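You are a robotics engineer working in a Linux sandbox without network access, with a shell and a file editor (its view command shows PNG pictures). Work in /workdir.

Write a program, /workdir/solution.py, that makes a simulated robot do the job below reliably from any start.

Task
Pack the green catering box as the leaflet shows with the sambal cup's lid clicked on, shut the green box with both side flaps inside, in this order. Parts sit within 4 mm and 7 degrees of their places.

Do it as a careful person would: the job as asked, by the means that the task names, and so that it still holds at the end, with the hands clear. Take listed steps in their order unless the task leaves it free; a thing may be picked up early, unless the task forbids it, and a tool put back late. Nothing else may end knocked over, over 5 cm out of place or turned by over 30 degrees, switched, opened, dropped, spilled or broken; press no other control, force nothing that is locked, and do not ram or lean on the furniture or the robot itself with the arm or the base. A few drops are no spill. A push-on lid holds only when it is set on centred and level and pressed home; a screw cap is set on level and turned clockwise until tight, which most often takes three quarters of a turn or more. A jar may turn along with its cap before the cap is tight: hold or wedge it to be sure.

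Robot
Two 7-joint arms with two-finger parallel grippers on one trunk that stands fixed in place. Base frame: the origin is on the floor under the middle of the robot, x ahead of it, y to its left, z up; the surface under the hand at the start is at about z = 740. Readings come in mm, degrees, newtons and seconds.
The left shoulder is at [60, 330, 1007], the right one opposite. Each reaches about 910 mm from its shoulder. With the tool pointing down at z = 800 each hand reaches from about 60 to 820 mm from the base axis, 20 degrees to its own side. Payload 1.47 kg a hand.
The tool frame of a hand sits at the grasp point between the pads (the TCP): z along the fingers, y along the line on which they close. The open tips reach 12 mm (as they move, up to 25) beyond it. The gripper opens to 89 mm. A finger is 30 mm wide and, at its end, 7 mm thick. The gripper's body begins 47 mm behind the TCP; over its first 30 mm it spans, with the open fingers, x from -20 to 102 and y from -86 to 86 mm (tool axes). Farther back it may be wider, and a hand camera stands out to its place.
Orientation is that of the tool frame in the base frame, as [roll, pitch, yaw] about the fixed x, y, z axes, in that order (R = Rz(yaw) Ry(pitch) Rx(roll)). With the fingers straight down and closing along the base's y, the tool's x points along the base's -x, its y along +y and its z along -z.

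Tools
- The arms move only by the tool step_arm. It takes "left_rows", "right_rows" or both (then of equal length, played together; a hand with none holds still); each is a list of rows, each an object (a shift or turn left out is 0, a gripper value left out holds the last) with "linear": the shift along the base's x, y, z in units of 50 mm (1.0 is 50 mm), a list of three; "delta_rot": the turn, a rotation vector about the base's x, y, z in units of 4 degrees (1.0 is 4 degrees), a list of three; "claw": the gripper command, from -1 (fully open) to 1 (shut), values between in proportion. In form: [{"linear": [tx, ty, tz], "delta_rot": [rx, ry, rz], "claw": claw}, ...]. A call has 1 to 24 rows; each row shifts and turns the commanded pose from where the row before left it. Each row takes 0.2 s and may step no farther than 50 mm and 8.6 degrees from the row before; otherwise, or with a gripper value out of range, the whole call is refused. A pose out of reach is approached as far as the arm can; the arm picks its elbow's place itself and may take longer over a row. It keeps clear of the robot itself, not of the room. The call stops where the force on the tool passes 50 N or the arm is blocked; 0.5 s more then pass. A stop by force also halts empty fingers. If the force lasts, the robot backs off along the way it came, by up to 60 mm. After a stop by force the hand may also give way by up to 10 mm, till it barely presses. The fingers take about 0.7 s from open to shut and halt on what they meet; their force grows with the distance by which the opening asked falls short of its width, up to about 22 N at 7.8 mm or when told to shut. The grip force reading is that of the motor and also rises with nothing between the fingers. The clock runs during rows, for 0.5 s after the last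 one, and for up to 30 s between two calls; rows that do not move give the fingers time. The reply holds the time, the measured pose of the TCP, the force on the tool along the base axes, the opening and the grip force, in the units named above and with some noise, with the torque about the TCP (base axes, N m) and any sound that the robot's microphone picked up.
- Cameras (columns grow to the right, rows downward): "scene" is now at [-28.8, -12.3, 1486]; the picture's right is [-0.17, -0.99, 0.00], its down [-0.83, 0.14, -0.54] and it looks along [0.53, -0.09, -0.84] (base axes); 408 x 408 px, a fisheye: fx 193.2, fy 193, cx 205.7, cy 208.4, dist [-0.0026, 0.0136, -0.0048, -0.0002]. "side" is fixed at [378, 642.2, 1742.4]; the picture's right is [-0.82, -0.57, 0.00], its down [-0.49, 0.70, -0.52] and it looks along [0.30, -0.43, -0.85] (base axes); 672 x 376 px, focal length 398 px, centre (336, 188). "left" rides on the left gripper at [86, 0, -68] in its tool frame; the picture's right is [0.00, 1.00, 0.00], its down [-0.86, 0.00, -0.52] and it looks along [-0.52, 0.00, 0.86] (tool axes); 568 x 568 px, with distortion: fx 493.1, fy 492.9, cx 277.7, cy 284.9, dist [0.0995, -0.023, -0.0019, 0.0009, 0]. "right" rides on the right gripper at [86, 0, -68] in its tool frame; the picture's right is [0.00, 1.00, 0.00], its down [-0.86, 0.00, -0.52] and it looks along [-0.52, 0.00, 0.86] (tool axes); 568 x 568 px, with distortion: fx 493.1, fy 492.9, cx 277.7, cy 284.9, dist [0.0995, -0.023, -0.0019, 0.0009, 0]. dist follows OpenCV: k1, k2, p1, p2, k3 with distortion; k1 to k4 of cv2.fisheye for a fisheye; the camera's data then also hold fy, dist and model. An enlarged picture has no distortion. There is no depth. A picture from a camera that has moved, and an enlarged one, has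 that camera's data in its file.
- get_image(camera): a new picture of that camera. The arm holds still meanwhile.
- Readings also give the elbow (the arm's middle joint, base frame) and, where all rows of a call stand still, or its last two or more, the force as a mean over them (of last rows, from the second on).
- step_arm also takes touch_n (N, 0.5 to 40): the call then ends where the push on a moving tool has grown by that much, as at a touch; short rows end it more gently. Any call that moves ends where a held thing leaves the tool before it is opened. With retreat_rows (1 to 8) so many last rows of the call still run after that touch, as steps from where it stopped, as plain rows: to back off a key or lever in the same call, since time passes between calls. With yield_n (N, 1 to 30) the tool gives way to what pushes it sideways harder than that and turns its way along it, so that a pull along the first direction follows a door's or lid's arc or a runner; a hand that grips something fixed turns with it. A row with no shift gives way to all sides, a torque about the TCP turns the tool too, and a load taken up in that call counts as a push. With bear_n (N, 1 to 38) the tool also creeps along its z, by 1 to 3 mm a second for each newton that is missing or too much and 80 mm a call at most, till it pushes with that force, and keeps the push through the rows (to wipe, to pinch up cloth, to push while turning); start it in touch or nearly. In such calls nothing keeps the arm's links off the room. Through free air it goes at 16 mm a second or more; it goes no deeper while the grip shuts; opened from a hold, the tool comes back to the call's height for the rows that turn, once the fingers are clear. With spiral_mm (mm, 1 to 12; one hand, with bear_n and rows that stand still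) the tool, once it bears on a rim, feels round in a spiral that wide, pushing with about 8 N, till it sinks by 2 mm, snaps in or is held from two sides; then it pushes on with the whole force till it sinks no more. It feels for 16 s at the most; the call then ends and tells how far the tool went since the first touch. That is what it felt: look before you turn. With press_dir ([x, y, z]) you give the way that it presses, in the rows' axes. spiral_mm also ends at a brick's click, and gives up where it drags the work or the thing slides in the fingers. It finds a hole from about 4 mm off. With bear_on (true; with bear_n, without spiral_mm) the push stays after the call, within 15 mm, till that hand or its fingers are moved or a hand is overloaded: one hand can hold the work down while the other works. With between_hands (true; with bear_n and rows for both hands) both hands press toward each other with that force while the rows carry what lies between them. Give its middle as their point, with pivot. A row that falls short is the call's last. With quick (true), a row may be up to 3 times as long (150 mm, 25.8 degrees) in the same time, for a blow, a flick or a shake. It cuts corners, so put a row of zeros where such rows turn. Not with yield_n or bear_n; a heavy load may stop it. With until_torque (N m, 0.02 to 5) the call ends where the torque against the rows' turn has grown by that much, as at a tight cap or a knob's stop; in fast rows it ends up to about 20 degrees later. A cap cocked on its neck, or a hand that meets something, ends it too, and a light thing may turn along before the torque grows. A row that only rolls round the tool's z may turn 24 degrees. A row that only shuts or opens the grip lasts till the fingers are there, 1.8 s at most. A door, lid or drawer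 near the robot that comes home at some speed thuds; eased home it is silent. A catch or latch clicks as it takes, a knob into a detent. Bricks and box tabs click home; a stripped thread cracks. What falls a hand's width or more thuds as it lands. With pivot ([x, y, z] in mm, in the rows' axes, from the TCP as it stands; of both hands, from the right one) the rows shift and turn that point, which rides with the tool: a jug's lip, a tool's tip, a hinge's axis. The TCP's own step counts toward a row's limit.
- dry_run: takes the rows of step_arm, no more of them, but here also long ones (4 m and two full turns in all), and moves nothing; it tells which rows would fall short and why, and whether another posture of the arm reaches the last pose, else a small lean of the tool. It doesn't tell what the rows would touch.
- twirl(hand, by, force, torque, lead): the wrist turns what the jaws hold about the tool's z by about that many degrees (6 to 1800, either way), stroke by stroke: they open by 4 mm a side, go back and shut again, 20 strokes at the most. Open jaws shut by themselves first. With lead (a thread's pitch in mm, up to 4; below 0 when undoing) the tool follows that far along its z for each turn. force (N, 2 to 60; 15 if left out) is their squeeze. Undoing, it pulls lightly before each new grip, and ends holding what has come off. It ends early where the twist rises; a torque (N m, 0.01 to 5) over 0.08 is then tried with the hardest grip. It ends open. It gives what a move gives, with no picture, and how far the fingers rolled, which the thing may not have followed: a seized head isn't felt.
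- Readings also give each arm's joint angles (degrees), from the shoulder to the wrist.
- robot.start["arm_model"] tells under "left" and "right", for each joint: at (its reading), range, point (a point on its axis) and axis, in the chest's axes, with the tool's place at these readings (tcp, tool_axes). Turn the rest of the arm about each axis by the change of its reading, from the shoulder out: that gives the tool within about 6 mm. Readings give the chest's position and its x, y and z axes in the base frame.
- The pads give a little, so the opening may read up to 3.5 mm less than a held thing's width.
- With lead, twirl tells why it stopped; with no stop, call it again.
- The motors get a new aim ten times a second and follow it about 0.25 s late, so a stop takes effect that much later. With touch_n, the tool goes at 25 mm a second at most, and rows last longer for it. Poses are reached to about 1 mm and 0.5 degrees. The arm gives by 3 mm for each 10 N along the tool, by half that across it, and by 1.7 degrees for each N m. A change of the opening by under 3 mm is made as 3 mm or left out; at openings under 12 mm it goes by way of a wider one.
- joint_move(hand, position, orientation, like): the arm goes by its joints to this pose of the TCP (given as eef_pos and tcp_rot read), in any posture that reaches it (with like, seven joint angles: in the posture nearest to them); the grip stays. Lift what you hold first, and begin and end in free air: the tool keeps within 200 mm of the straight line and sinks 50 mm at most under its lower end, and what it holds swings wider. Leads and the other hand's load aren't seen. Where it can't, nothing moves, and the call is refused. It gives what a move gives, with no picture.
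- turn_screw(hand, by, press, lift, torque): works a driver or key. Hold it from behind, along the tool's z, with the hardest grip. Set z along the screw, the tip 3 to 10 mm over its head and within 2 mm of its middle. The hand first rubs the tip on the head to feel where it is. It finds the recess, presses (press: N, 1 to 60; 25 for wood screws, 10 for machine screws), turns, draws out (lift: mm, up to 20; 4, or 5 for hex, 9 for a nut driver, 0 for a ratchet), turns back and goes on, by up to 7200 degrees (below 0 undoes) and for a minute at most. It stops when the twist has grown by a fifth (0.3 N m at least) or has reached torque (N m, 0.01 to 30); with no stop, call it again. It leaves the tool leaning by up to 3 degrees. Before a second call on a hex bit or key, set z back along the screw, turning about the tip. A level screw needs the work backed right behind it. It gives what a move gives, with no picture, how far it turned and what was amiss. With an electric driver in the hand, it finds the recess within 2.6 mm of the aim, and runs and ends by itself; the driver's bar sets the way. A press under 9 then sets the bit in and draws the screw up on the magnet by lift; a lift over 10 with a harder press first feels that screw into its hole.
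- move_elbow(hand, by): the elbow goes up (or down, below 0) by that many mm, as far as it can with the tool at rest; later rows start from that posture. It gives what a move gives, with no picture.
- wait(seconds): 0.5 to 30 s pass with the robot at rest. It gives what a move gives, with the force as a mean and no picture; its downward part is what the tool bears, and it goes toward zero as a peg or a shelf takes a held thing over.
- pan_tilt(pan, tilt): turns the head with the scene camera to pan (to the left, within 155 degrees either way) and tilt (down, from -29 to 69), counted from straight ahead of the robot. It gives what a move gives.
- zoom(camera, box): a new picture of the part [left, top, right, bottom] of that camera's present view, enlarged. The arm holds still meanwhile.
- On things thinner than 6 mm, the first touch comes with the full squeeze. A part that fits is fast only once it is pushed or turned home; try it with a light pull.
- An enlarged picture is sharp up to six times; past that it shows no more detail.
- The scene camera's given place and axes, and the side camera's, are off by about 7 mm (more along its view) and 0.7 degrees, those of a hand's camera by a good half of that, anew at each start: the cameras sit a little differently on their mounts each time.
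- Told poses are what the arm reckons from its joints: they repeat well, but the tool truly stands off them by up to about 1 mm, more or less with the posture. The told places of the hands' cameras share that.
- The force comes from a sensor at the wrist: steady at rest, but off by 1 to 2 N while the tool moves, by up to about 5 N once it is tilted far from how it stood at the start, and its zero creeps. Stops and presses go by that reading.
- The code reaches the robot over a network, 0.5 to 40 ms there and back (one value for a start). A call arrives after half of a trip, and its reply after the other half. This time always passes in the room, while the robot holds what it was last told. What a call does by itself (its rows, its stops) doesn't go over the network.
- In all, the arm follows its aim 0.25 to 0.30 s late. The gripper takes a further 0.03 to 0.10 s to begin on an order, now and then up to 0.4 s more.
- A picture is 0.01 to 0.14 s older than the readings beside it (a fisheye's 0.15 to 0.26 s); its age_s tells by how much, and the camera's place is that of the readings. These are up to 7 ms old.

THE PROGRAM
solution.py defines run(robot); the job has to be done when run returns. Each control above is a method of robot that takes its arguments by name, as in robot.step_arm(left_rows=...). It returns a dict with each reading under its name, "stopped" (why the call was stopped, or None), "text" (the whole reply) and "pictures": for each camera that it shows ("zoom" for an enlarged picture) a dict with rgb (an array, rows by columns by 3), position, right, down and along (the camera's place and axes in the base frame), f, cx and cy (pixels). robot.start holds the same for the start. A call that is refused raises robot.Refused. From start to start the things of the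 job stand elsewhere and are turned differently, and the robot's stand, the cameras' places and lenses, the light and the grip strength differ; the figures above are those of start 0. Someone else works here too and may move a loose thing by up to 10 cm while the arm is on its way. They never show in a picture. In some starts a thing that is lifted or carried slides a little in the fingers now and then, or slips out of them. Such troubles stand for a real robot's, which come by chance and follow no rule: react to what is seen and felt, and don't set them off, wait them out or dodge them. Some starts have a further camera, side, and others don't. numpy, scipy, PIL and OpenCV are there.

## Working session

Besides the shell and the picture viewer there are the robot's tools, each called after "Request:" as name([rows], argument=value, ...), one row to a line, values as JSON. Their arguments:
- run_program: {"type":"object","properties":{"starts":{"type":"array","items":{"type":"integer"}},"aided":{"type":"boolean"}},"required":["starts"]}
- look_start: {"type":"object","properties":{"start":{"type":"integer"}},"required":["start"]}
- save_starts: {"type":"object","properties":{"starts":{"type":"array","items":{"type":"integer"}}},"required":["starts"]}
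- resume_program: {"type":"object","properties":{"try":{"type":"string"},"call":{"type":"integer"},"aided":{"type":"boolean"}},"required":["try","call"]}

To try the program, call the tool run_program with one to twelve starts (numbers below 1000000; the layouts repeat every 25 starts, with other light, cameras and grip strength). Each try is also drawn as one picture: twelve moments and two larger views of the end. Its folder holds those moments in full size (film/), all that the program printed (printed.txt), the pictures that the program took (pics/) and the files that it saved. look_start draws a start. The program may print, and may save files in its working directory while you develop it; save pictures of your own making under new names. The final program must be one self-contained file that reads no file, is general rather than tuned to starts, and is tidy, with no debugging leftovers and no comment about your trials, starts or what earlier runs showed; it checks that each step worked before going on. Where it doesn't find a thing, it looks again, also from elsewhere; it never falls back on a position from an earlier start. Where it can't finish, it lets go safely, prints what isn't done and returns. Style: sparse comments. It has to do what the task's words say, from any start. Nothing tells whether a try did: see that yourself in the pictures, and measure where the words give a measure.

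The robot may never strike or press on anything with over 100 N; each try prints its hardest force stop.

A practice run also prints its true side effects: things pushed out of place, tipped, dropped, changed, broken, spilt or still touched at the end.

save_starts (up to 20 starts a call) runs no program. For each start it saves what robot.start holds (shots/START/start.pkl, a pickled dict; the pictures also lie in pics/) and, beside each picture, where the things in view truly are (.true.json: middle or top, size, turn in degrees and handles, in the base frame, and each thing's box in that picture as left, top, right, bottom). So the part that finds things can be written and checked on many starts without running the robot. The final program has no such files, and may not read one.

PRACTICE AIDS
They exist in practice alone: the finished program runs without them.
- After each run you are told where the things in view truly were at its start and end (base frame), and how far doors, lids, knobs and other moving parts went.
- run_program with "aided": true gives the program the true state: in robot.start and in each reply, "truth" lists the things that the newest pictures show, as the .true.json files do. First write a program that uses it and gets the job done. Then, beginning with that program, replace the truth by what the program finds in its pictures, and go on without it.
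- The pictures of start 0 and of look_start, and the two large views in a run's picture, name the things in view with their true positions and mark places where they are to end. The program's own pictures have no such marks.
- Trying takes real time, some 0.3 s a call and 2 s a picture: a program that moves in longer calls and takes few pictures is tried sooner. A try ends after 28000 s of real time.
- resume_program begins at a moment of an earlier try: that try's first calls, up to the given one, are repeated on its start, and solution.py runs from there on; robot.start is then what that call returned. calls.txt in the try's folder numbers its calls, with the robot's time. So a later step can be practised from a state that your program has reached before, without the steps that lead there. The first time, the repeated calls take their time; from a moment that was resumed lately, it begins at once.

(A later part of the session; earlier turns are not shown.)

```bash
cd /workdir; cat src/g_job.py; cat dev/wrap.py dev/res.py dev/ed.py dev/env.py dev.sh mk.sh
```

```text
# ---------------------------------------------------------------- the job

SEEN = 0.5
TRIES = 5


class Job:
    def __init__(self, robot):
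        self.rig, self.scene = Rig(robot), Scene()
        self.arms, self.eyes = self.rig.arms, Eyes(self.rig, self.scene)
        self.overview, self.done = [], []

    # ------------------------------------------------------------ getting about

    def obstacles(self, arm):
        return self.scene.obstacles() + carried(arm.other.pose, hand_blocks(OPEN) + arm.other.burden)

    def travel(self, arm, *goals, alone=True):
        """Goes to the first of the goals that can be reached: with a load low and level, without one by the joints."""
        if alone:
            self.park(arm.other)
        obstacles, body = self.obstacles(arm), hand_blocks(arm.width) + arm.burden
        for goal in np.array(goals)[arm.solve(goals)[1]][:6]:
            if not arm.load and can_swing(arm, goal, obstacles):
                return self.check(arm, arm.swing(goal))
            stops = route(arm, arm.pose, goal, body, obstacles, self.scene.at.get('box', shift(450)))
            if stops and arm.load:
                return self.step(arm, *stops)
            while stops:
                k = next((k for k in reversed(range(len(stops))) if can_swing(arm, stops[k], obstacles)), None)
                self.check(arm, arm.move(stops[0]) if k is None else arm.swing(stops[k]))
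                stops = stops[(k or 0) + 1:]
            if stops is not None:
                return None
        raise Trouble(f'the {arm.name} hand has no free way')

    def check(self, arm, stopped):
        if stopped and arm.load and 'left the tool' in stopped:
            self.lose(arm)
        if stopped:
            raise Trouble(stopped)

    def step(self, arm, *stops, **options):
        self.check(arm, arm.move(*stops, **options))

    def settle(self, arm, goal):
        for _ in range(2):
            if apart(arm.pose, goal) > 0.4:
                self.step(arm, goal)

    def park(self, arm):
        if apart(arm.pose, arm.rest) > 20:
            self.travel(arm, arm.rest, alone=False)

    def back_off(self, arm):
        height = TABLE + HOVER + 45 - arm.pose[2, 3]
        if height > 5:
            self.step(arm, raised(arm.pose, height), step=20)

    # ------------------------------------------------------------ looking

    def look(self, arm, point, distance=300, slant=0, turn=0):
        """A picture of a point from about that side."""
        tries = itertools.product((0, 50, 110), (0, 8, -8, 16, 26), (0, 25, -25, 50, -50, 80, -80))
        poses = [viewpoint(point, distance + d, arm.azimuth(point) + turn + t, slant + s)
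                 for d, s, t in sorted(tries, key=lambda k: k[0] / 4 + 2 * abs(k[1]) + abs(k[2]) / 3)]
        obstacles = self.scene.obstacles()
        self.travel(arm, *[pose for pose in poses if clearance(carried(pose, hand_blocks(OPEN)), obstacles, 40) > 30])
        if arm.width < OPEN - 5:
            arm.grip(OPEN)
        return self.eyes.snap(arm)

    def survey(self):
        left, right = self.arms
        views = self.overview = []
        stations = [(arm, viewpoint([x, arm.side * y, TABLE], 500, 0, slant))
                    for x, y, slant in ((420, 250, 0), (590, 280, 12), (690, 280, 3)) for arm in self.arms]
        for arm, pose in stations + [(left, viewpoint([450, 0, TABLE], 500, -30)), (right, viewpoint([720, 0, TABLE], 480, 25, 5))]:
            if len(views) >= len(stations):
                self.check(arm.other, arm.other.swing(arm.other.rest))
            self.check(arm, arm.swing(pose))
            views.append(self.eyes.snap(arm))
        self.eyes.balance(views)
        self.eyes.calibrate(views[:4], {})
        for _ in range(2):
            for name in THINGS:
                if name not in self.scene.at:
                    self.accept(name, self.eyes.search(name, views), 0.6)
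            self.eyes.calibrate(views[:4], {name: views for name in self.scene.at if name != 'rice'})
        for name in THINGS:
            if name not in self.scene.at:
                self.hunt(name, np.array([560, 0, TABLE]))
        self.rig.wall = min(NEAREST_WALL, *(pose[1, 3] - 110 for pose in self.scene.at.values()))

    def free_arm(self, point):
        """The empty hand that is best placed to look at a point."""
        return min(self.arms, key=lambda arm: 1e4 * bool(arm.load) - arm.side * point[1] + 0.15 * norm(arm.pose[:3, 3] - point))

    def hunt(self, name, around):
        """Looks for a thing from ever more places, beginning at around."""
        spots = [np.array([x, y, TABLE]) for x in (400, 570, 740) for y in range(-450, 451, 180)]
        spots.sort(key=lambda spot: norm(spot - around))
        views = []
        for spot, slant in [(around, 25), (around, 0)] + list(zip(spots, itertools.cycle((0, 25)))):
            try:
                views.append(self.look(self.free_arm(spot), [*spot[:2], TABLE], 420, slant))
            except Trouble:
                continue
            if len(views) > 1 and self.accept(name, self.eyes.search(name, views), 0.6):
                return
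        raise Trouble(f'the {name} was not found')

    def accept(self, name, fit, enough=SEEN):
        if fit.agreement > enough:
            self.scene.move(name, fit.pose)
            if name == 'box':
                self.scene.hinges += fit.hinges
        return fit.agreement > enough

    def update(self, name, views, spread=UPRIGHT):
        """Corrects the belief about a thing; False if the views do not show it there."""
        return self.accept(name, self.eyes.fit(name, views, self.scene.at[name], spread))

    def middle(self, name):
        return apply(self.scene.at[name], (0, 0, SIZE[name][2] / 2))

    def look_into_box(self):
        point = self.middle('box') - (20, 0, 0)
        arm = min(self.arms, key=lambda arm: 1e4 * bool(arm.load) + norm(arm.pose[:3, 3] - point))
        return [self.look(arm, point, 280, slant, turn * arm.side) for slant, turn in ((20, -25), (0, 30))]

    def inspect(self):
        """Takes stock of the box and of what is in it; returns what is not seen there."""
        views = self.look_into_box()
        if not self.update('box', views):
            self.hunt('box', self.middle('box'))
            views = self.look_into_box()
            self.update('box', views)
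        shown = [name for name in self.scene.packed if name != 'cup' or 'cap' not in self.scene.packed]
        return [name for name in shown if not self.update(name, views, UPRIGHT if name == 'liner' else ANY_LEVEL)]

    # ------------------------------------------------------------ handling

    def take(self, name, way):
        """Lifts a thing; False if it is no longer where the way was planned for."""
        arm, grip, hold = way.arm, GRIP[name], way.turn @ way.grasp
        before = self.scene.at[name]
        views = [self.look(arm, self.middle(name), 400 if name == 'box' else 300, 25 if tilt_of(hold) < 165 else 0)]
        if not self.update(name, views) or apart(before, self.scene.at[name]) > 10:
            return False
        arm.grip(grip.approach)
        self.travel(arm, hover(self.scene.at[name], hold))
        views.append(self.eyes.snap(arm))
        if name != 'box' and self.eyes.fit(name, views[1:], self.scene.at[name], ANY_LEVEL).agreement < 0.4:
            return False
        if not self.update(name, views, ANY_LEVEL if name in FOODS else UPRIGHT):
            return False
        goal = self.scene.at[name] @ hold
        self.step(arm, raised(goal, 45))
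        self.step(arm, goal, step=10, touch_n=5)
        self.settle(arm, goal)
        arm.grip(grip.squeeze)
        self.rig.call('wait', seconds=0.5)
        if abs(arm.width - grip.width) > 3 or (name in ROUND and arm.read('finger_force') < 1.5):
            arm.grip(grip.approach)
            raise Trouble(f'the {name} is not between the fingers')
        origin = self.scene.at.pop(name) @ way.turn
        arm.load = Load(name, inv(arm.pose) @ origin, self.scene.shape(name), origin)
        if name in self.scene.packed:
            self.scene.packed.remove(name)
        self.eyes.snap(arm)
        self.step(arm, hover(origin, way.grasp), step=20)
        return True

    def lose(self, arm):
        name, pose = arm.load.name, level(arm.pose @ arm.load.pose)
        self.scene.at[name], arm.load = raised(pose, TABLE - pose[2, 3]), None
        raise Trouble(f'the {name} slipped out of the fingers')

    def box_stands(self, watcher):
        """Whether the resting hand sees the box where it is believed to be."""
        view = self.eyes.snap(watcher)
        fit = self.eyes.fit('box', [view], self.scene.at['box'])
        if fit.agreement > SEEN and apart(fit.pose, self.scene.at['box']) < 8:
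            return True
        self.accept('box', self.eyes.search('box', [view]))
        return False

    def put(self, arm, spot=None):
        """Sets the load down in its place, or else at a spot on the table."""
        name, grip = arm.load.name, GRIP[arm.load.name]

        def aim():
            return self.scene.target(name) @ shift(*grip.drop) if spot is None else raised(spot, 1)

        above = hover(aim(), inv(arm.load.pose))
        aside = [shift(*(-d * unit(above[:3, 0] * (1, 1, 0)))) @ above for d in (40, 25)]
        self.travel(arm, *aside * (name == 'cap' and tilt_of(above) < 165), above)
        view = self.eyes.snap(arm)
        if spot is None and (name == 'liner' or not self.update(PLACE[name][0], [view], NEARBY)):
            if not self.box_stands(arm.other):
                raise Trouble('the box is not where it was')
        goal = aim() @ inv(arm.load.pose)
        self.step(arm, hover(aim(), inv(arm.load.pose)), raised(goal, 30))
        self.settle(arm, raised(goal, 30))
        stopped = arm.move(goal, step=10, touch_n=5)
        if stopped and ('left the tool' in stopped or arm.pose[2, 3] - goal[2, 3] > (8 if spot is None else 20)):
            self.check(arm, stopped)
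        if name == 'cap' and spot is None:
            self.press(arm, 25)
        self.scene.at[name] = self.scene.target(name) if spot is None else spot
        self.scene.packed += [name] * (spot is None)
        arm.grip(grip.release if spot is None else grip.approach)
        arm.load = None
        self.step(arm, raised(arm.pose, HOVER), step=20)

    def press(self, arm, force):
        return self.rig.call('step_arm', **{f'{arm.name}_rows': [{}] * 8}, bear_n=force, press_dir=[0, 0, -1])

    def carry(self, name, spot=None):
        holder = next((arm for arm in self.arms if arm.load), None)
        while not holder:
            goal = self.scene.target(name) if spot is None else spot
            ways = transfers(self.arms, self.scene, name, goal) or transfers(self.arms, self.scene, name, goal, 3)
            if not ways:
                self.set_aside(name, goal)
            elif self.take(name, ways[0]):
                holder = ways[0].arm
            else:
                raise Trouble(f'the {name} is not where it was')
        self.put(holder, spot)

    def set_aside(self, name, goal):
        """Puts a thing where it can be taken in a way that suits its goal."""
        for spot in side_spots(self.scene, name)[:60]:
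            then = Scene({**self.scene.at, name: spot}, self.scene.packed)
            if transfers(self.arms, self.scene, name, spot, enough=1) and transfers(self.arms, then, name, goal, enough=1):
                return self.carry(name, spot)
        raise Trouble(f'the {name} is out of reach')

    def insist(self, name, action):
        """Repeats an action on a thing until it works, taking stock anew after each mishap."""
        for attempt in range(TRIES):
            try:
                if attempt:
                    self.recover(name)
                return action()
            except Trouble as trouble:
                if attempt == TRIES - 1:
                    raise
                print(f'Trying again: {trouble}')

    def recover(self, name):
        for arm in self.arms:
            self.back_off(arm)
        for arm in self.arms:
            if arm.load:
                self.put(arm, arm.load.origin)
                if name != 'box':
                    self.inspect()
        if name not in self.scene.packed:
            self.hunt(name, self.middle(name))

    # ------------------------------------------------------------ the steps

    def set_box(self):
        """Stands the box where both hands can shut it."""
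        choices = []
        for spot in itertools.islice(box_spots(self.arms, self.scene), 5):
            if spot is self.scene.at['box'] or transfers(self.arms, self.scene, 'box', spot, enough=1):
                choices.append((hard_things(self.arms, self.scene, spot), len(choices), spot))
                if not choices[-1][0]:
                    break
        if not choices:
            raise Trouble('there is no room for the box')
        spot = min(choices)[2]
        if spot is not self.scene.at['box']:
            self.insist('box', lambda: self.carry('box', spot))
        first = self.free_arm(self.middle('box'))
        views = [self.look(arm, self.middle('box'), 380, 0, turn) for arm in (first, first.other) for turn in (-70, 0, 70)]
        if not self.update('box', views):
            raise Trouble('the box is not where it was set down')
        still = {name: self.overview for name in ('liner', 'cap', 'cup', 'tofu', 'drumstick')}
        self.eyes.calibrate(views + self.overview[:4], {'box': views, **still})

    def pack(self, name):
        if name not in self.scene.packed:
            self.carry(name)
        self.inspect()

    def shut(self):
        box, lid = self.scene.at['box'], self.scene.hinges[0]
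        for arm, fold in zip(self.arms, self.scene.hinges[1:]):
            side = -arm.side
            arm.grip(25)
            self.travel(arm, box @ fork(side, lid, fold, 25, 70), alone=False)
            self.eyes.snap(arm)
            self.step(arm, box @ fork(side, lid, fold, 25), step=20, touch_n=4)
            arm.grip(3.5)
            self.rig.play({arm: np.array([arm.pose] + [box @ fork(side, lid, f) for f in np.linspace(fold, FOLDED, 15)])})
            self.eyes.snap(arm)
        self.rig.right.grip(0)
        self.rig.play({arm: np.array([arm.pose] + [box @ fork(-arm.side, a, FOLDED) for a in np.linspace(lid, 48, 17)[1:]])
                       for arm in self.arms})
        for arm in self.arms:
            arm.grip(14)
        self.rig.play({arm: arm.path([arm.pose, arm.pose @ shift(z=-70)], 15) for arm in self.arms})
        self.scene.hinges[:] = 48, 92, 92
        for arm in self.arms:
            self.eyes.snap(arm)
        for arm in self.arms:
            self.park(arm)
        for arm in self.arms:
            self.eyes.snap(arm)
        arm = self.rig.right
        arm.grip(0)
        way = [box @ shift(*apply(lid_frame(a), (0, -125, 0))) @ pinch((0, 15.5, 0), 90, 0, 0) for a in np.linspace(70, 2, 18)]
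        self.travel(arm, way[0])
        self.rig.play({arm: np.array([arm.pose] + way[1:])})
        self.press(arm, 4)
        self.scene.hinges[:] = 0, 97, 97
        self.back_off(arm)
        self.look_into_box()


def run(robot):
    job = Job(robot)
    try:
        job.survey()
        job.set_box()
        for name in ORDER:
            job.insist(name, lambda: job.pack(name))
        job.shut()
        for arm in job.arms:
            job.park(arm)
    except Trouble as trouble:
        print('Not done:', trouble)


# ================= dev only
import pickle, time as _time, traceback
np.set_printoptions(precision=1, suppress=True, linewidth=200)
SHORT={'green catering box':'box','divided liner':'liner','paper rice parcel':'rice','fried drumstick':'drumstick','sambal cup':'cup','sambal cup lid':'cap','fried tofu':'tofu','fried tempeh':'tempeh','baby cucumber':'cucumber'}
TR={}; LOG=open('log.txt','w'); SHOTS=[]; J=[None]; NC=[0]; CTX=[]
def log(*a): print(f"[{NC[0]} {J[0].rig.state['time']:.0f}]",*a,file=LOG,flush=True)
def tpose(n):
    t=TR[n]; return shift(*t['centre'][:2],t['centre'][2]-t['size'][2]/2)@rz(t['yaw'])
def terr(n,P):
    if n not in TR or P is None: return ''
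    T=tpose(n); per=360 if n in('box','liner','drumstick') else 180
    d=apply(P,(0,0,TR[n]['size'][2]/2))-TR[n]['centre']; d=d@level(P)[:3,:3]
    return f"err {d} "+('' if n in ROUND else f"{(yaw_of(P)-yaw_of(T)+per/2)%per-per/2:.1f}")
KNOWN={'stopped','text','time','chest position','chest axes','head pan, tilt','truth','arm_model','pictures'}|{h+'_'+k for h in('left','right') for k in('eef_pos','tcp_rot','contact_force','mean force','ft_torque','grip_width','finger_force','joint angles','elbow')}|{'taken'}|{h+" joints allow a turn about the tool's z of" for h in('left','right')}; SAID=set()
def joints(): return ' '.join(a.name[0]+str(a.read('joint angles').round().astype(int).tolist()).replace(' ','') for a in J[0].arms)
_call=Rig.call
def call(self,tool,**k):
    r=_call(self,tool,**k); NC[0]+=1
    for t in r.get('truth') or []: TR[SHORT.get(t['name'],t['name'])]=t
    if r.get('stopped'): log('STOP',tool,r['stopped'][:200],joints())
    extra=set(r)-KNOWN
    lines=[l for l in r['text'].split('\n') if l and l.split(':')[0] not in KNOWN and not l.startswith('stopped')]
    for l in lines:
        key=''.join(c for c in l if not c.isdigit())[:40]
        if key not in SAID or 'sound' in l or 'hear' in l: SAID.add(key); log('TEXT',tool,l[:260])
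    return r
Rig.call=call
_snap=Eyes.snap
def snap(self,arm):
    v=_snap(self,arm); v.index=len(SHOTS)
    pic=dict(v.picture); pic['rgb']=cv2.imencode('.png',np.asarray(pic['rgb']))[1]
    SHOTS.append(dict(hand=arm.name,pic=pic,width=arm.width,truth=dict(TR),at=dict(self.scene.at),load=arm.load and tuple(arm.load[:2]),near=v.near,hinges=self.scene.hinges.copy(),ctx=list(CTX),call=NC[0],mount=arm.mount,grey=arm.grey,packed=list(self.scene.packed)))
    if arm.load and arm.load.name in TR: log('  held',v.index,terr(arm.load.name,v.tool@arm.load.pose),'tilt',TR[arm.load.name].get('tilt'),arm.width,arm.read('finger_force'),'J3',arm.read('joint angles')[2])
    return v
Eyes.snap=snap
_fit=Eyes.fit
def fit(self,name,views,guess,*a,**k):
    f=_fit(self,name,views,guess,*a,**k)
    if not CTX or CTX[-1]!='search': log('  fit',name,[v.index for v in views],f'{f.agreement:.2f} moved {apart(f.pose,guess):.1f}',terr(name,f.pose),self.scene.hinges+f.hinges if name=='box' else '')
    return f
Eyes.fit=fit
def traced(cls,fn,after=None,quiet=False):
    f=getattr(cls,fn)
    def g(self,*a,**k):
        CTX.append(fn); t=_time.process_time()
        if not quiet: log(fn,*[x if isinstance(x,str) else x.name for x in a if isinstance(x,(str,Arm))])
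        try: r=f(self,*a,**k)
        except Trouble as e: log('TROUBLE in',fn,e); raise
        finally: CTX.pop()
        if after: after(self,r,*a)
        return r
    setattr(cls,fn,g)
traced(Eyes,'search',lambda s,r,n,v:log('  search',n,len(v),f'{r[0]:.2f}',terr(n,r.pose)),True)
traced(Eyes,'calibrate',lambda s,r,*a:log('  mounts',*[np.r_[(inv(m.told_mount)@m.mount)[:3,3],10*turn_between(m.told_mount,m.mount)] for m in s.rig.arms],terr('box',s.scene.at.get('box'))))
def desc(G): return f"{round(bearing(G[:3,1])+90)%360}/{np.degrees(np.arcsin(G[2,0])):.0f}"
traced(Job,'take',lambda s,r,n,w:log('  took',r,w.arm.name,desc(w.grasp),f'cost {w.cost:.0f} width {w.arm.width} force {w.arm.read("finger_force")}'))
for fn in ('put','hunt','set_aside','set_box','shut','inspect'): traced(Job,fn)
def result(n):
    if n not in TR or 'box' not in TR: return '?'
    B=tpose('box'); want=Scene({'box':B}); want.at['liner']=want.target('liner'); want.at['cup']=want.target('cup'); W=want.target(n); per=360 if n in('liner','drumstick') else 180
    return f"{n[:4]}{apply(inv(W),TR[n]['centre'])-(0,0,TR[n]['size'][2]/2)}"+('' if n in ROUND else f"{(TR[n]['yaw']-yaw_of(B)+per/2)%per-per/2:.0f}")
def packed(s,r,n):
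    log('  RESULT',result(n),joints()); pickle.dump(dict(wall=s.rig.wall,at=s.scene.at,hinges=s.scene.hinges,packed=s.scene.packed,mounts=[(a.mount,a.told_mount,a.grey) for a in s.arms],start=START),open(f'state_{NC[0]}.pkl','wb'))
traced(Job,'pack',packed)
_grip=Arm.grip
def grip(self,w):
    r=_grip(self,w)
    if w<55 and w!=GRIP['box'].approach and w not in(18,44,40) and CTX and CTX[-1] in ('take',): log('  grip',w,self.width,self.read('finger_force'))
    return r
Arm.grip=grip
_press=Job.press
def press(self,arm,f):
    z=arm.pose[:3,3]; r=_press(self,arm,f); log('  press',f,arm.pose[:3,3]-z,arm.read('contact_force'),arm.width,r.get('heard')); return r
Job.press=press
_init=Job.__init__
def init(self,robot): _init(self,robot); J[0]=self
Job.__init__=init
_run=run
def run(robot):
    global START
    START={k:v for k,v in robot.start.items() if k!='pictures'}; START['pictures']={h:robot.start['pictures'][h] for h in ('left','right') if h in robot.start.get('pictures',{})}
    t=_time.process_time()
    try: _run(robot)
    except Exception: log(traceback.format_exc()); print(traceback.format_exc()[-300:])
    pickle.dump(dict(shots=SHOTS,start=START),open('shots.pkl','wb'))
    print(f"t={J[0].rig.state['time']:.0f} cpu={_time.process_time()-t:.0f}",*([result(n) for n in ORDER] if TR else []))


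class Proxy:
    def __init__(s,robot,start): s.robot,s.start=robot,start
    def __getattr__(s,k): return getattr(s.robot,k)
def resumed(robot,path):
    global START
    st=pickle.load(open(path,'rb')); START=st['start']; job=Job(Proxy(robot,START))
    job.rig.wall=st.get('wall',-500); job.scene.at.update(st['at']); job.scene.packed[:]=st['packed']; job.scene.hinges[:]=st.get('hinges',(107,0,0))
    for a,(m,t,g) in zip(job.arms,st['mounts']): a.mount,a.told_mount,a.grey=m,t,g
    job.rig.call('wait',seconds=0.5)
    return job
def run(robot):
    job=resumed(robot,RESUME); t=_time.process_time()
    try: experiment(job)
    except Exception: log(traceback.format_exc()); print(traceback.format_exc()[-300:])
    pickle.dump(dict(shots=SHOTS,start=START),open('shots.pkl','wb'))
    print(f"t={J[0].rig.state['time']:.0f} cpu={_time.process_time()-t:.0f}")
def state(tag):
    r=J[0].rig.call('get_image',camera='scene')
    print(tag,joints(),*[a.read('contact_force') for a in J[0].arms],*[a.width for a in J[0].arms],*[f"{t['name']}:{t.get('now')}" for t in r.get('truth',[]) if 'now' in t])
def sub(path,old,new):
    path='/workdir/'+path; s=open(path).read(); assert s.count(old)==1,(path,old,s.count(old)); open(path,'w').write(s.replace(old,new))
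def between(path,a,b,new):
    path='/workdir/'+path; s=open(path).read(); i=s.index(a); j=s.index(b,i) if b else len(s); open(path,'w').write(s[:i]+new+s[j:])
import sys,time; sys.path.insert(0,'/workdir/dev')
from dv import *
import os
exec(''.join(open(f'/workdir/src/{n}').read() for n in sorted(os.listdir('/workdir/src')) if n.endswith('.py')))
np.set_printoptions(precision=1, suppress=True, linewidth=200)
STARTS=(0,1,2,4,5,8,10,14,15,17,18)
class FakeRobot:
    def __init__(s,start): s.start=start
def setup(k):
    d=data(k); rig=Rig(FakeRobot(d['start'])); views={}
    for s in d['shots']:
        arm=getattr(rig,s['hand']); rig.state[arm.name+'_grip_width']=s['width']
        v=views[SHORT.get(s['tag'],s['tag']),s['hand'][0]]=View(arm,s['pic']); v.near=[]
    T={SHORT[n]:shift(*t['centre'][:2],t['foot_top_z'][0])@rz(t['yaw']) for n,t in d['truth'].items() if n in SHORT}
    return rig,views,T
def balance(rig,V):
    for a in rig.arms:
        px=np.concatenate([v.raw[:350:4,::4].reshape(-1,3) for key,v in V.items() if v.arm is a and key[0].startswith('sur')])+1
        a.grey=(np.median(px/px[:,1:2],0)*np.median(px[:,1])).astype(np.float32)
def draw(v,parts,im=None,z=1,col=(255,0,255),cover=(),common=False):
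    if im is None: im=cv2.resize(((np.asarray(v.picture['rgb'])/255.)**0.8*255).astype(np.uint8),None,fx=z,fy=z,interpolation=cv2.INTER_CUBIC)
    a,b,s,n=v.outline(parts,4 if z==1 else 2,common=common); P=np.vstack(parts); P=P[a]+s*(P[b]-P[a]); uv=v.project(P)[~hidden(list(cover),P,v.camera[:3,3])]
    for u in ((uv+0.5)*z-0.5).round().astype(int):
        if 0<=u[0]<im.shape[1] and 0<=u[1]<im.shape[0]: im[u[1]:u[1]+1+(z>2),u[0]:u[0]+1+(z>2)]=col
    return im
def crop(v,P,half,im,z):
    u=(v.project(P)*z).astype(int); h=half*z; im=np.pad(im,((h,h),(h,h),(0,0))); u=np.clip(u,0,568*z-1); return im[u[1]:u[1]+2*h,u[0]:u[0]+2*h]
def calibrated(k):
    rig,V,T=setup(k); balance(rig,V); f=f'/workdir/data/cal{k}.npy'
    if os.path.exists(f): x=np.load(f)
    else:
        sc=Scene(); sc.at=T; ft=[]; terms=[]
        for key,v in V.items():
            i=0 if v.arm is rig.left else 6
            def cam(x,v=v,i=i): return nudged(v.tool@v.arm.told_mount,x[i:i+6])
            terms.append((v,'box',v.fingers(),lambda x,cam=cam:(cam(x),[apply(T['box']@shift(x[12],x[13],0)@rz(x[14]),p) for p in box_form(105+x[15],[0,0])])))
            terms.append((v,'liner',v.fingers()+sc.blocks('liner'),lambda x,cam=cam:(cam(x),[apply(T['liner']@shift(x[16],x[17],0)@rz(x[18]),FORMS['liner'][0])])))
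            if key[0].startswith('sur'): ft.append((v,'fingers',carried(v.tool,[finger_blocks(v.width)[i] for i in (1,6)]),lambda x,v=v,cam=cam:(cam(x),[apply(v.tool,p) for p in pad_form(v.width)])))
        x,q,n=adjust(ft,np.zeros(12),[3,3,5,.3,.3,.3]*2,[45,30,15,6,3,3])
        x,q,n=adjust(terms+ft,np.r_[x,np.zeros(7)],[5,5,8,1,1,1]*2+[3,3,1,2]+[3,3,1],[10,6,3,3]); np.save(f,x)
    rig.left.mount=nudged(rig.left.told_mount,x[:6]); rig.right.mount=nudged(rig.right.told_mount,x[6:12])
    return rig,V,T
SH={v:k for k,v in SHORT.items()}
def load(run):
    import glob,pickle
    d=pickle.load(open(glob.glob(f'/workdir/runs/*{run}/shots.pkl')[-1] if '_' in run else sorted(glob.glob(f'/workdir/runs/*_start{run}/shots.pkl'))[-1],'rb'))
    rig=Rig(FakeRobot(d['start'])); V=[]
    for s in d['shots']:
        arm=getattr(rig,s['hand']); rig.state[arm.name+'_grip_width']=s['width']; arm.load=s['load'] and Load(s['load'][0],s['load'][1],Scene().shape(s['load'][0]),None); s['pic']['rgb']=cv2.imdecode(s['pic']['rgb'],1)
        v=View(arm,s['pic']); v.near=s.get('near',[]); v.s=s; v.index=len(V); arm.mount=s['mount']; arm.grey=s['grey']; V.append(v)
        v.T={n:shift(*t['centre'][:2],t['foot_top_z'][0])@rz(t['yaw']) for n,t in s['truth'].items() if n in SH}
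    return rig,V
def bright(v,z=1,g=0.6): return cv2.resize(((np.asarray(v.picture['rgb'])/255.)**g*255).astype(np.uint8),None,fx=z,fy=z,interpolation=cv2.INTER_CUBIC)
#!/bin/bash
cd /workdir; cat src/*.py dev/wrap.py "$@" > solution.py; python3 -m py_compile solution.py
#!/bin/bash
cd /workdir; cat "$@" > solution.py; python3 -m py_compile solution.py
```

```bash
cd /workdir; cat dev/p3.py; cat dev/s1.py; cat dev/truth.py; cat dev/v5.py; cat dev/dv.py; ls runs | tail -20
```

```text
exec(open('/workdir/dev/env.py').read()); exec(open('/workdir/dev/lay25.py').read())
def desc(G): return f"{round(bearing(G[:3,1])+90)%360}/{np.degrees(np.arcsin(G[2,0])):.0f}"
for s in [int(a) for a in sys.argv[1:]] or range(25):
    rig,sc=layout(s); t=time.time(); best=None; n=0
    if len(sc.at)<9: print(s,'missing',set(ORDER)-set(sc.at)); continue
    for pose in itertools.islice(box_spots(rig.arms,sc),8):
        n+=1
        w=[None] if pose is sc.at['box'] else transfers(rig.arms,sc,'box',pose)
        if not w: continue
        h=hard_things(rig.arms,sc,pose)
        if best is None or h<best[0]: best=(h,pose,w[0])
        if h==0: break
    t1=time.time()-t
    if best is None: print(s,'NO SPOT',n); continue
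    h,pose,w=best; out=[f"box {pose[:2,3].round()} {yaw_of(pose):.0f} n{n} h{h} {t1:.1f}s"]
    for name in ('box',)+ORDER:
        goal=pose if name=='box' else sc.target(name)
        if name=='box' and w is None: continue
        W=transfers(rig.arms,sc,name,goal); txt='NONE'
        for i,w in enumerate(W):
            held=w.turn@w.grasp; body=hand_blocks(GRIP[name].width)+carried(inv(held),sc.shape(name))
            t=time.time(); r=route(w.arm,hover(sc.at[name],held),hover(goal,w.grasp),body,sc.obstacles(name)+carried(w.arm.other.rest,hand_blocks(OPEN)),sc.at['box'])
            if r: txt=f"{w.arm.name[0]}{desc(w.grasp)} c{w.cost:.0f} r{len(r)}"+(f" h{max(p[2,3] for p in r)-r[-1][2,3]:.0f}" if max(p[2,3] for p in r)-r[-1][2,3]>8 else '')+(f" i{i}" if i else '')+(f" {time.time()-t:.0f}s" if time.time()-t>1 else ''); break
            txt='NOROUTE'
        out.append(f"{name[:4]}:{txt}"); sc.at[name]=goal; sc.packed.append(name)
    print(s,' | '.join(out),flush=True)
exec(open('/workdir/dev/env.py').read())
for k in [int(a) for a in sys.argv[1:]] or STARTS:
    rig,V,T=calibrated(k); sc=Scene(); ey=Eyes(rig,sc); vs=[v for key,v in V.items() if key[0].startswith('sur')]
    t=time.time(); out=[]
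    for n in ('box','liner','rice','drumstick','cup','cap','tofu','tempeh','cucumber'):
        if n=='box': L=plan_view(vs,TABLE+55,[])
        if n=='liner': L=plan_view(vs,TABLE+20,sc.blocks())
        F=ey.search(n,vs,L); per=360 if n in('box','liner','drumstick') else 180
        good=[norm(f[1][:2,3]-T[n][:2,3])<5 and (n in ROUND or abs((yaw_of(f[1])-yaw_of(T[n])+per/2)%per-per/2)<6) for f in F]
        g=[f for f,o in zip(F,good) if o]; b=[f for f,o in zip(F,good) if not o]
        out.append(f"{n[:4]} "+(f"{g[0][2]:.2f},{g[0][3]:.2f}" if g else 'MISS')+'/'+(f"{b[0][2]:.2f},{b[0][3]:.2f}" if b else '-')+('' if good and good[0] else '!!'))
        if n=='box': sc.at[n]=T[n]
    print(k,' '.join(out),'%.1fs'%(time.time()-t))
import json,pickle,numpy as np
def truth(s):
    T={}
    for c in ['scene','right','left','side']:
        try: j=json.load(open(f'/workdir/shots/{s}/pics/000_{c}.true.json'))
        except: continue
        for t in j['things']:
            n=t['name']
            if n=='shallow steel dish': n+=str(int(t['size'][0]))
            T[n]=t
    return T
SHORT={'green catering box':'box','divided liner':'liner','paper rice parcel':'rice','fried drumstick':'drum','sambal cup':'cup','sambal cup lid':'cap','fried tofu':'tofu','fried tempeh':'tempeh','baby cucumber':'cuke'}
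exec(open('/workdir/dev/env.py').read())
rig,V=load(sys.argv[1]); ims=[bright(V[int(i)]) for i in sys.argv[3:]]
save(ims,int(sys.argv[2]),1560//int(sys.argv[2]))
import pickle,glob,numpy as np,cv2
np.set_printoptions(precision=1, suppress=True, linewidth=200)
def data(s): return pickle.load(open(sorted(glob.glob(f'/workdir/runs/*_start{s}/data.pkl'))[-1],'rb'))
def save(ims,cols,size=None,path='/workdir/t.png'):
    if size: ims=[cv2.resize(i,(size,round(size*i.shape[0]/i.shape[1])),interpolation=cv2.INTER_AREA if size<i.shape[1] else cv2.INTER_CUBIC) for i in ims]
    h=max(i.shape[0] for i in ims); w=max(i.shape[1] for i in ims); rows=(len(ims)+cols-1)//cols
    M=np.zeros((h*rows,w*cols,3),np.uint8)
    for k,i in enumerate(ims):
        if i.ndim==2: i=np.dstack([i]*3)
        M[k//cols*h:k//cols*h+i.shape[0],k%cols*w:k%cols*w+i.shape[1]]=np.clip(i,0,255)
    cv2.imwrite(path,M[...,::-1])
SHORT={'green catering box':'box','divided liner':'liner','paper rice parcel':'rice','fried drumstick':'drumstick','sambal cup':'cup','sambal cup lid':'cap','fried tofu':'tofu','fried tempeh':'tempeh','baby cucumber':'cucumber'}
017_start0
017_start10
017_start15
017_start17
017_start18
017_start2
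017_start5
017_start8
018_start1
018_start11
018_start6
019_start6
020_start6
021_start1
021_start11
021_start2
021_start6
022_start1
022_start11
022_start6
```

```bash
cd /workdir; cat dev/lay25.py; sed -i 's/rig,sc=layout(s); t=time.time()/rig,sc=layout(s); rig.wall=min(-500,*(p[1,3]-110 for p in sc.at.values())); print("wall",round(rig.wall),rig.right.solve(rig.right.rest)[1],end=" "); t=time.time()/' dev/p3.py; (timeout 550 python3 dev/p3.py 0 1 2 3 4 5 6 7 8 9 10 11 12 > /tmp/a.txt 2>&1 &  timeout 550 python3 dev/p3.py 13 14 15 16 17 18 19 20 21 22 23 24 > /tmp/b.txt 2>&1; wait); cat /tmp/a.txt /tmp/b.txt
```

```text
import pickle
from truth import truth as _truth
def layout(s):
    T=_truth(s); at={SHORT[n]:shift(*t['centre'][:2],t['foot_top_z'][0])@rz(t['yaw']) for n,t in T.items() if n in SHORT}
    st=pickle.load(open(f'/workdir/shots/{s}/start.pkl','rb'))
    return Rig(FakeRobot(st)),Scene(at)
wall -500 [ True] 0 box [370.   0.] -90 n1 h0 1.7s | box:l0/0 c9 r1 | line:l0/0 c16 r2 | drum:l0/0 c61 r3 | rice:l270/0 c13 r4 h19 | cup:r180/0 c4 r3 | cap:l330/26 c56 r3 | tofu:r90/0 c23 r2 | temp:r90/0 c17 r3 h64 | cucu:r180/-12 c52 r3
wall -500 [ True] 1 box [466.  35.] -90 n2 h0 3.3s | box:l270/0 c29 r1 | line:l90/0 c19 r2 | drum:l0/0 c58 r2 | rice:l270/0 c15 r4 h19 | cup:l0/12 c22 r2 | cap:r120/0 c18 r3 | tofu:r90/0 c23 r2 | temp:r90/0 c17 r3 h64 | cucu:r180/12 c44 r2
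wall -500 [ True] 2 box [370.   0.] -90 n2 h0 3.4s | box:l0/0 c12 r1 | line:l0/0 c9 r2 | drum:l0/0 c56 r2 | rice:l90/26 c63 r4 h64 2s | cup:r180/0 c23 r5 h19 | cap:l0/0 c14 r3 | tofu:r90/0 c23 r2 | temp:r90/0 c17 r2 | cucu:r180/12 c48 r2
wall -500 [ True] 3 box [466.   0.] -75 n1 h0 1.8s | box:r180/0 c18 r1 | line:l0/0 c21 r2 | drum:l0/0 c58 r3 | rice:l270/0 c29 r2 | cup:r180/0 c7 r1 | cap:r150/0 c14 r2 | tofu:r90/0 c23 r3 h68 | temp:r90/0 c24 r3 h64 | cucu:r180/12 c42 r2
wall -500 [ True] 4 box [370.   0.] -90 n8 h1 13.4s | box:l0/0 c21 r1 | line:NONE | drum:l0/0 c56 r3 | rice:l270/0 c13 r4 h19 | cup:l0/0 c4 r3 | cap:r120/0 c14 r2 | tofu:r90/12 c40 r2 | temp:r90/12 c26 r2 | cucu:r180/12 c48 r2
wall -579 [ True] 5 box [ 370. -105.] -120 n1 h0 2.0s | box:r270/0 c18 r1 | line:l90/0 c20 r1 | drum:l0/0 c72 r2 | rice:l270/0 c50 r3 h69 | cup:r180/0 c6 r4 h69 2s | cap:r150/-20 c46 r3 | tofu:r90/0 c25 r2 | temp:r270/0 c14 r2 | cucu:r180/12 c49 r2
wall -571 [ True] 6 box [466.   0.] -90 n1 h0 1.8s | box:r180/0 c9 r1 | line:l0/0 c18 r2 | drum:l0/0 c66 r3 | rice:l270/0 c22 r4 h19 | cup:r180/0 c4 r2 | cap:r180/0 c14 r2 | tofu:r90/0 c23 r3 h68 | temp:r90/0 c17 r3 h64 | cucu:r180/12 c42 r2
wall -500 [ True] 7 box [434.  35.] -90 n1 h0 1.8s | box:l0/0 c10 r1 | line:l90/0 c19 r2 | drum:l0/0 c59 r3 | rice:l270/0 c15 r4 h19 | cup:r180/0 c8 r2 | cap:r180/0 c18 r2 | tofu:r90/12 c36 r2 | temp:r90/12 c23 r2 | cucu:r180/20 c65 r2
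wall -503 [ True] 8 box [434. -70.] -90 n1 h0 1.7s | box:r180/0 c18 r1 | line:l90/0 c24 r2 | drum:l0/0 c54 r2 | rice:l90/26 c58 r4 h14 | cup:r180/0 c4 r3 h69 | cap:r180/32 c63 r3 h138 | tofu:r90/12 c42 r2 | temp:r90/12 c29 r2 | cucu:r180/12 c41 r2
wall -500 [ True] 9 box [434. -35.] -90 n1 h0 1.8s | box:l0/0 c20 r1 | line:l90/0 c15 r2 | drum:l0/0 c56 r2 | rice:l270/0 c38 r2 | cup:r180/20 c37 r3 | cap:r180/0 c17 r3 | tofu:r90/0 c23 r2 | temp:r90/0 c17 r2 | cucu:r180/12 c41 r2
wall -548 [ True] 10 box [402. 140.] -75 n1 h0 1.7s | box:l270/0 c20 r1 | line:l0/0 c23 r2 | drum:l0/0 c52 r3 | rice:l270/0 c15 r3 | cup:r180/0 c17 r1 | cap:r180/0 c27 r2 | tofu:r90/0 c32 r3 h68 | temp:r90/12 c26 r1 | cucu:r180/12 c53 r3 h19
wall -500 [ True] 11 box [498. -35.] -90 n1 h0 1.9s | box:l0/0 c13 r1 | line:l90/0 c15 r1 | drum:l0/0 c47 r2 | rice:l90/26 c58 r2 | cup:r180/0 c5 r1 | cap:r180/20 c42 r3 | tofu:r90/12 c38 r2 | temp:r90/12 c25 r2 | cucu:r180/12 c38 r2
wall -500 [ True] 12 box [466.   0.] -75 n8 h1 15.0s | box:r180/0 c27 r1 | line:l0/0 c17 r2 | drum:l0/0 c44 r2 | rice:NONE | cup:r180/0 c5 r1 | cap:r120/0 c14 r2 | tofu:r90/12 c40 r2 | temp:r90/12 c33 r3 h61 | cucu:r180/12 c42 r2
wall -500 [ True] 13 box [370. -35.] -60 n2 h0 3.4s | box:l0/0 c16 r1 | line:l0/0 c17 r3 | drum:l0/0 c58 r3 h136 | rice:l270/0 c7 r5 h19 | cup:r180/0 c40 r3 | cap:r30/26 c58 r2 | tofu:r90/0 c23 r2 | temp:r90/0 c17 r3 h64 | cucu:r180/-12 c46 r2
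wall -500 [ True] 14 box [434. -70.] -90 n8 h1 13.9s | box:r180/0 c14 r1 | line:l0/0 c20 r3 h26 | drum:l0/0 c55 r3 | rice:l270/0 c15 r2 | cup:r180/0 c4 r2 | cap:r120/0 c20 r1 | tofu:r270/26 c64 r3 | temp:r90/12 c32 r2 | cucu:NONE
wall -500 [ True] 15 box [498. -35.] -90 n8 h1 14.2s | box:r180/0 c8 r1 | line:l0/0 c11 r2 | drum:l0/0 c55 r2 | rice:NONE | cup:r180/0 c9 r1 | cap:r180/0 c15 r1 | tofu:r270/26 c67 r2 | temp:r90/32 c62 r4 h120 3s | cucu:r180/26 c63 r5 h67
wall -516 [ True] 16 box [ 370. -105.] -105 n1 h0 1.8s | box:r270/12 c33 r1 | line:l0/0 c27 r2 | drum:l0/0 c79 r2 | rice:l270/0 c20 r2 | cup:r180/0 c6 r4 h19 | cap:r120/0 c14 r3 h143 | tofu:r90/0 c24 r5 h18 1s | temp:r270/0 c17 r5 h14 1s | cucu:r180/12 c47 r3
wall -500 [ True] 17 box [434. -70.] -90 n1 h0 1.7s | box:r180/0 c13 r1 | line:l90/0 c21 r2 | drum:l0/0 c63 r2 | rice:l270/0 c15 r2 | cup:r180/0 c4 r3 | cap:r120/0 c15 r2 | tofu:r90/0 c23 r2 | temp:r90/12 c29 r2 | cucu:r180/12 c41 r2
wall -500 [ True] 18 box [402.   0.] -90 n1 h0 1.7s | box:r180/0 c27 r1 | line:r180/12 c34 r3 | drum:l0/0 c56 r3 | rice:l270/0 c14 r4 h19 | cup:r180/0 c4 r2 | cap:r150/0 c19 r2 | tofu:r270/20 c54 r2 | temp:r90/12 c33 r2 | cucu:r0/26 c70 r2
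wall -500 [ True] 19 box [434.  70.] -90 n1 h0 1.9s | box:l0/0 c14 r1 | line:l0/0 c20 r2 | drum:l0/0 c57 r3 | rice:l270/0 c23 r4 h19 | cup:l0/0 c5 r3 | cap:r180/0 c22 r2 | tofu:r90/20 c51 r2 | temp:r90/12 c32 r2 | cucu:l0/32 c68 r5 h17 2s
wall -500 [ True] 20 box [402. -70.] -105 n1 h0 1.8s | box:l0/0 c24 r1 | line:l180/0 c25 r2 | drum:l0/0 c69 r2 | rice:l270/0 c19 r4 h19 | cup:l0/12 c27 r2 | cap:r150/0 c14 r3 | tofu:r90/0 c25 r2 | temp:r270/12 c30 r2 i1 | cucu:r180/12 c44 r5 h19
wall -500 [ True] 21 box [466.  35.] -90 n1 h0 1.7s | box:l0/0 c10 r1 | line:l180/0 c23 r2 | drum:l0/0 c67 r3 | rice:l270/0 c15 r4 h19 | cup:r180/0 c8 r1 | cap:r180/20 c45 r2 | tofu:r90/0 c23 r2 | temp:r90/0 c17 r3 h64 | cucu:r180/12 c44 r2
wall -522 [ True] 22 box [ 434. -140.] -90 n1 h0 2.0s | box:r0/0 c26 r1 | line:l0/0 c21 r2 | drum:l0/0 c56 r2 | rice:l270/0 c31 r2 | cup:r180/0 c8 r2 | cap:r150/0 c17 r3 | tofu:r90/0 c37 r2 | temp:r90/12 c35 r2 | cucu:r180/12 c43 r2
wall -500 [ True] 23 box [370.   0.] -90 n2 h0 3.8s | box:l0/0 c20 r1 | line:l0/0 c10 r2 | drum:l0/0 c60 r2 | rice:l90/26 c63 r4 h64 2s | cup:r30/20 c39 r2 | cap:r180/0 c20 r3 h33 | tofu:r90/0 c23 r2 | temp:r90/0 c17 r2 | cucu:r180/12 c48 r5 h19
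wall -500 [ True] 24 box [370.   0.] -90 n1 h0 2.0s | box:l0/0 c26 r1 | line:l90/0 c13 r2 | drum:l0/0 c62 r2 | rice:l270/0 c31 r4 h19 | cup:l0/0 c6 r3 1s | cap:r180/12 c33 r2 | tofu:r90/0 c23 r2 | temp:r90/0 c17 r2 | cucu:r180/12 c48 r3
```

```bash
cd /workdir; ./dev.sh
```

```text
(no output)
```

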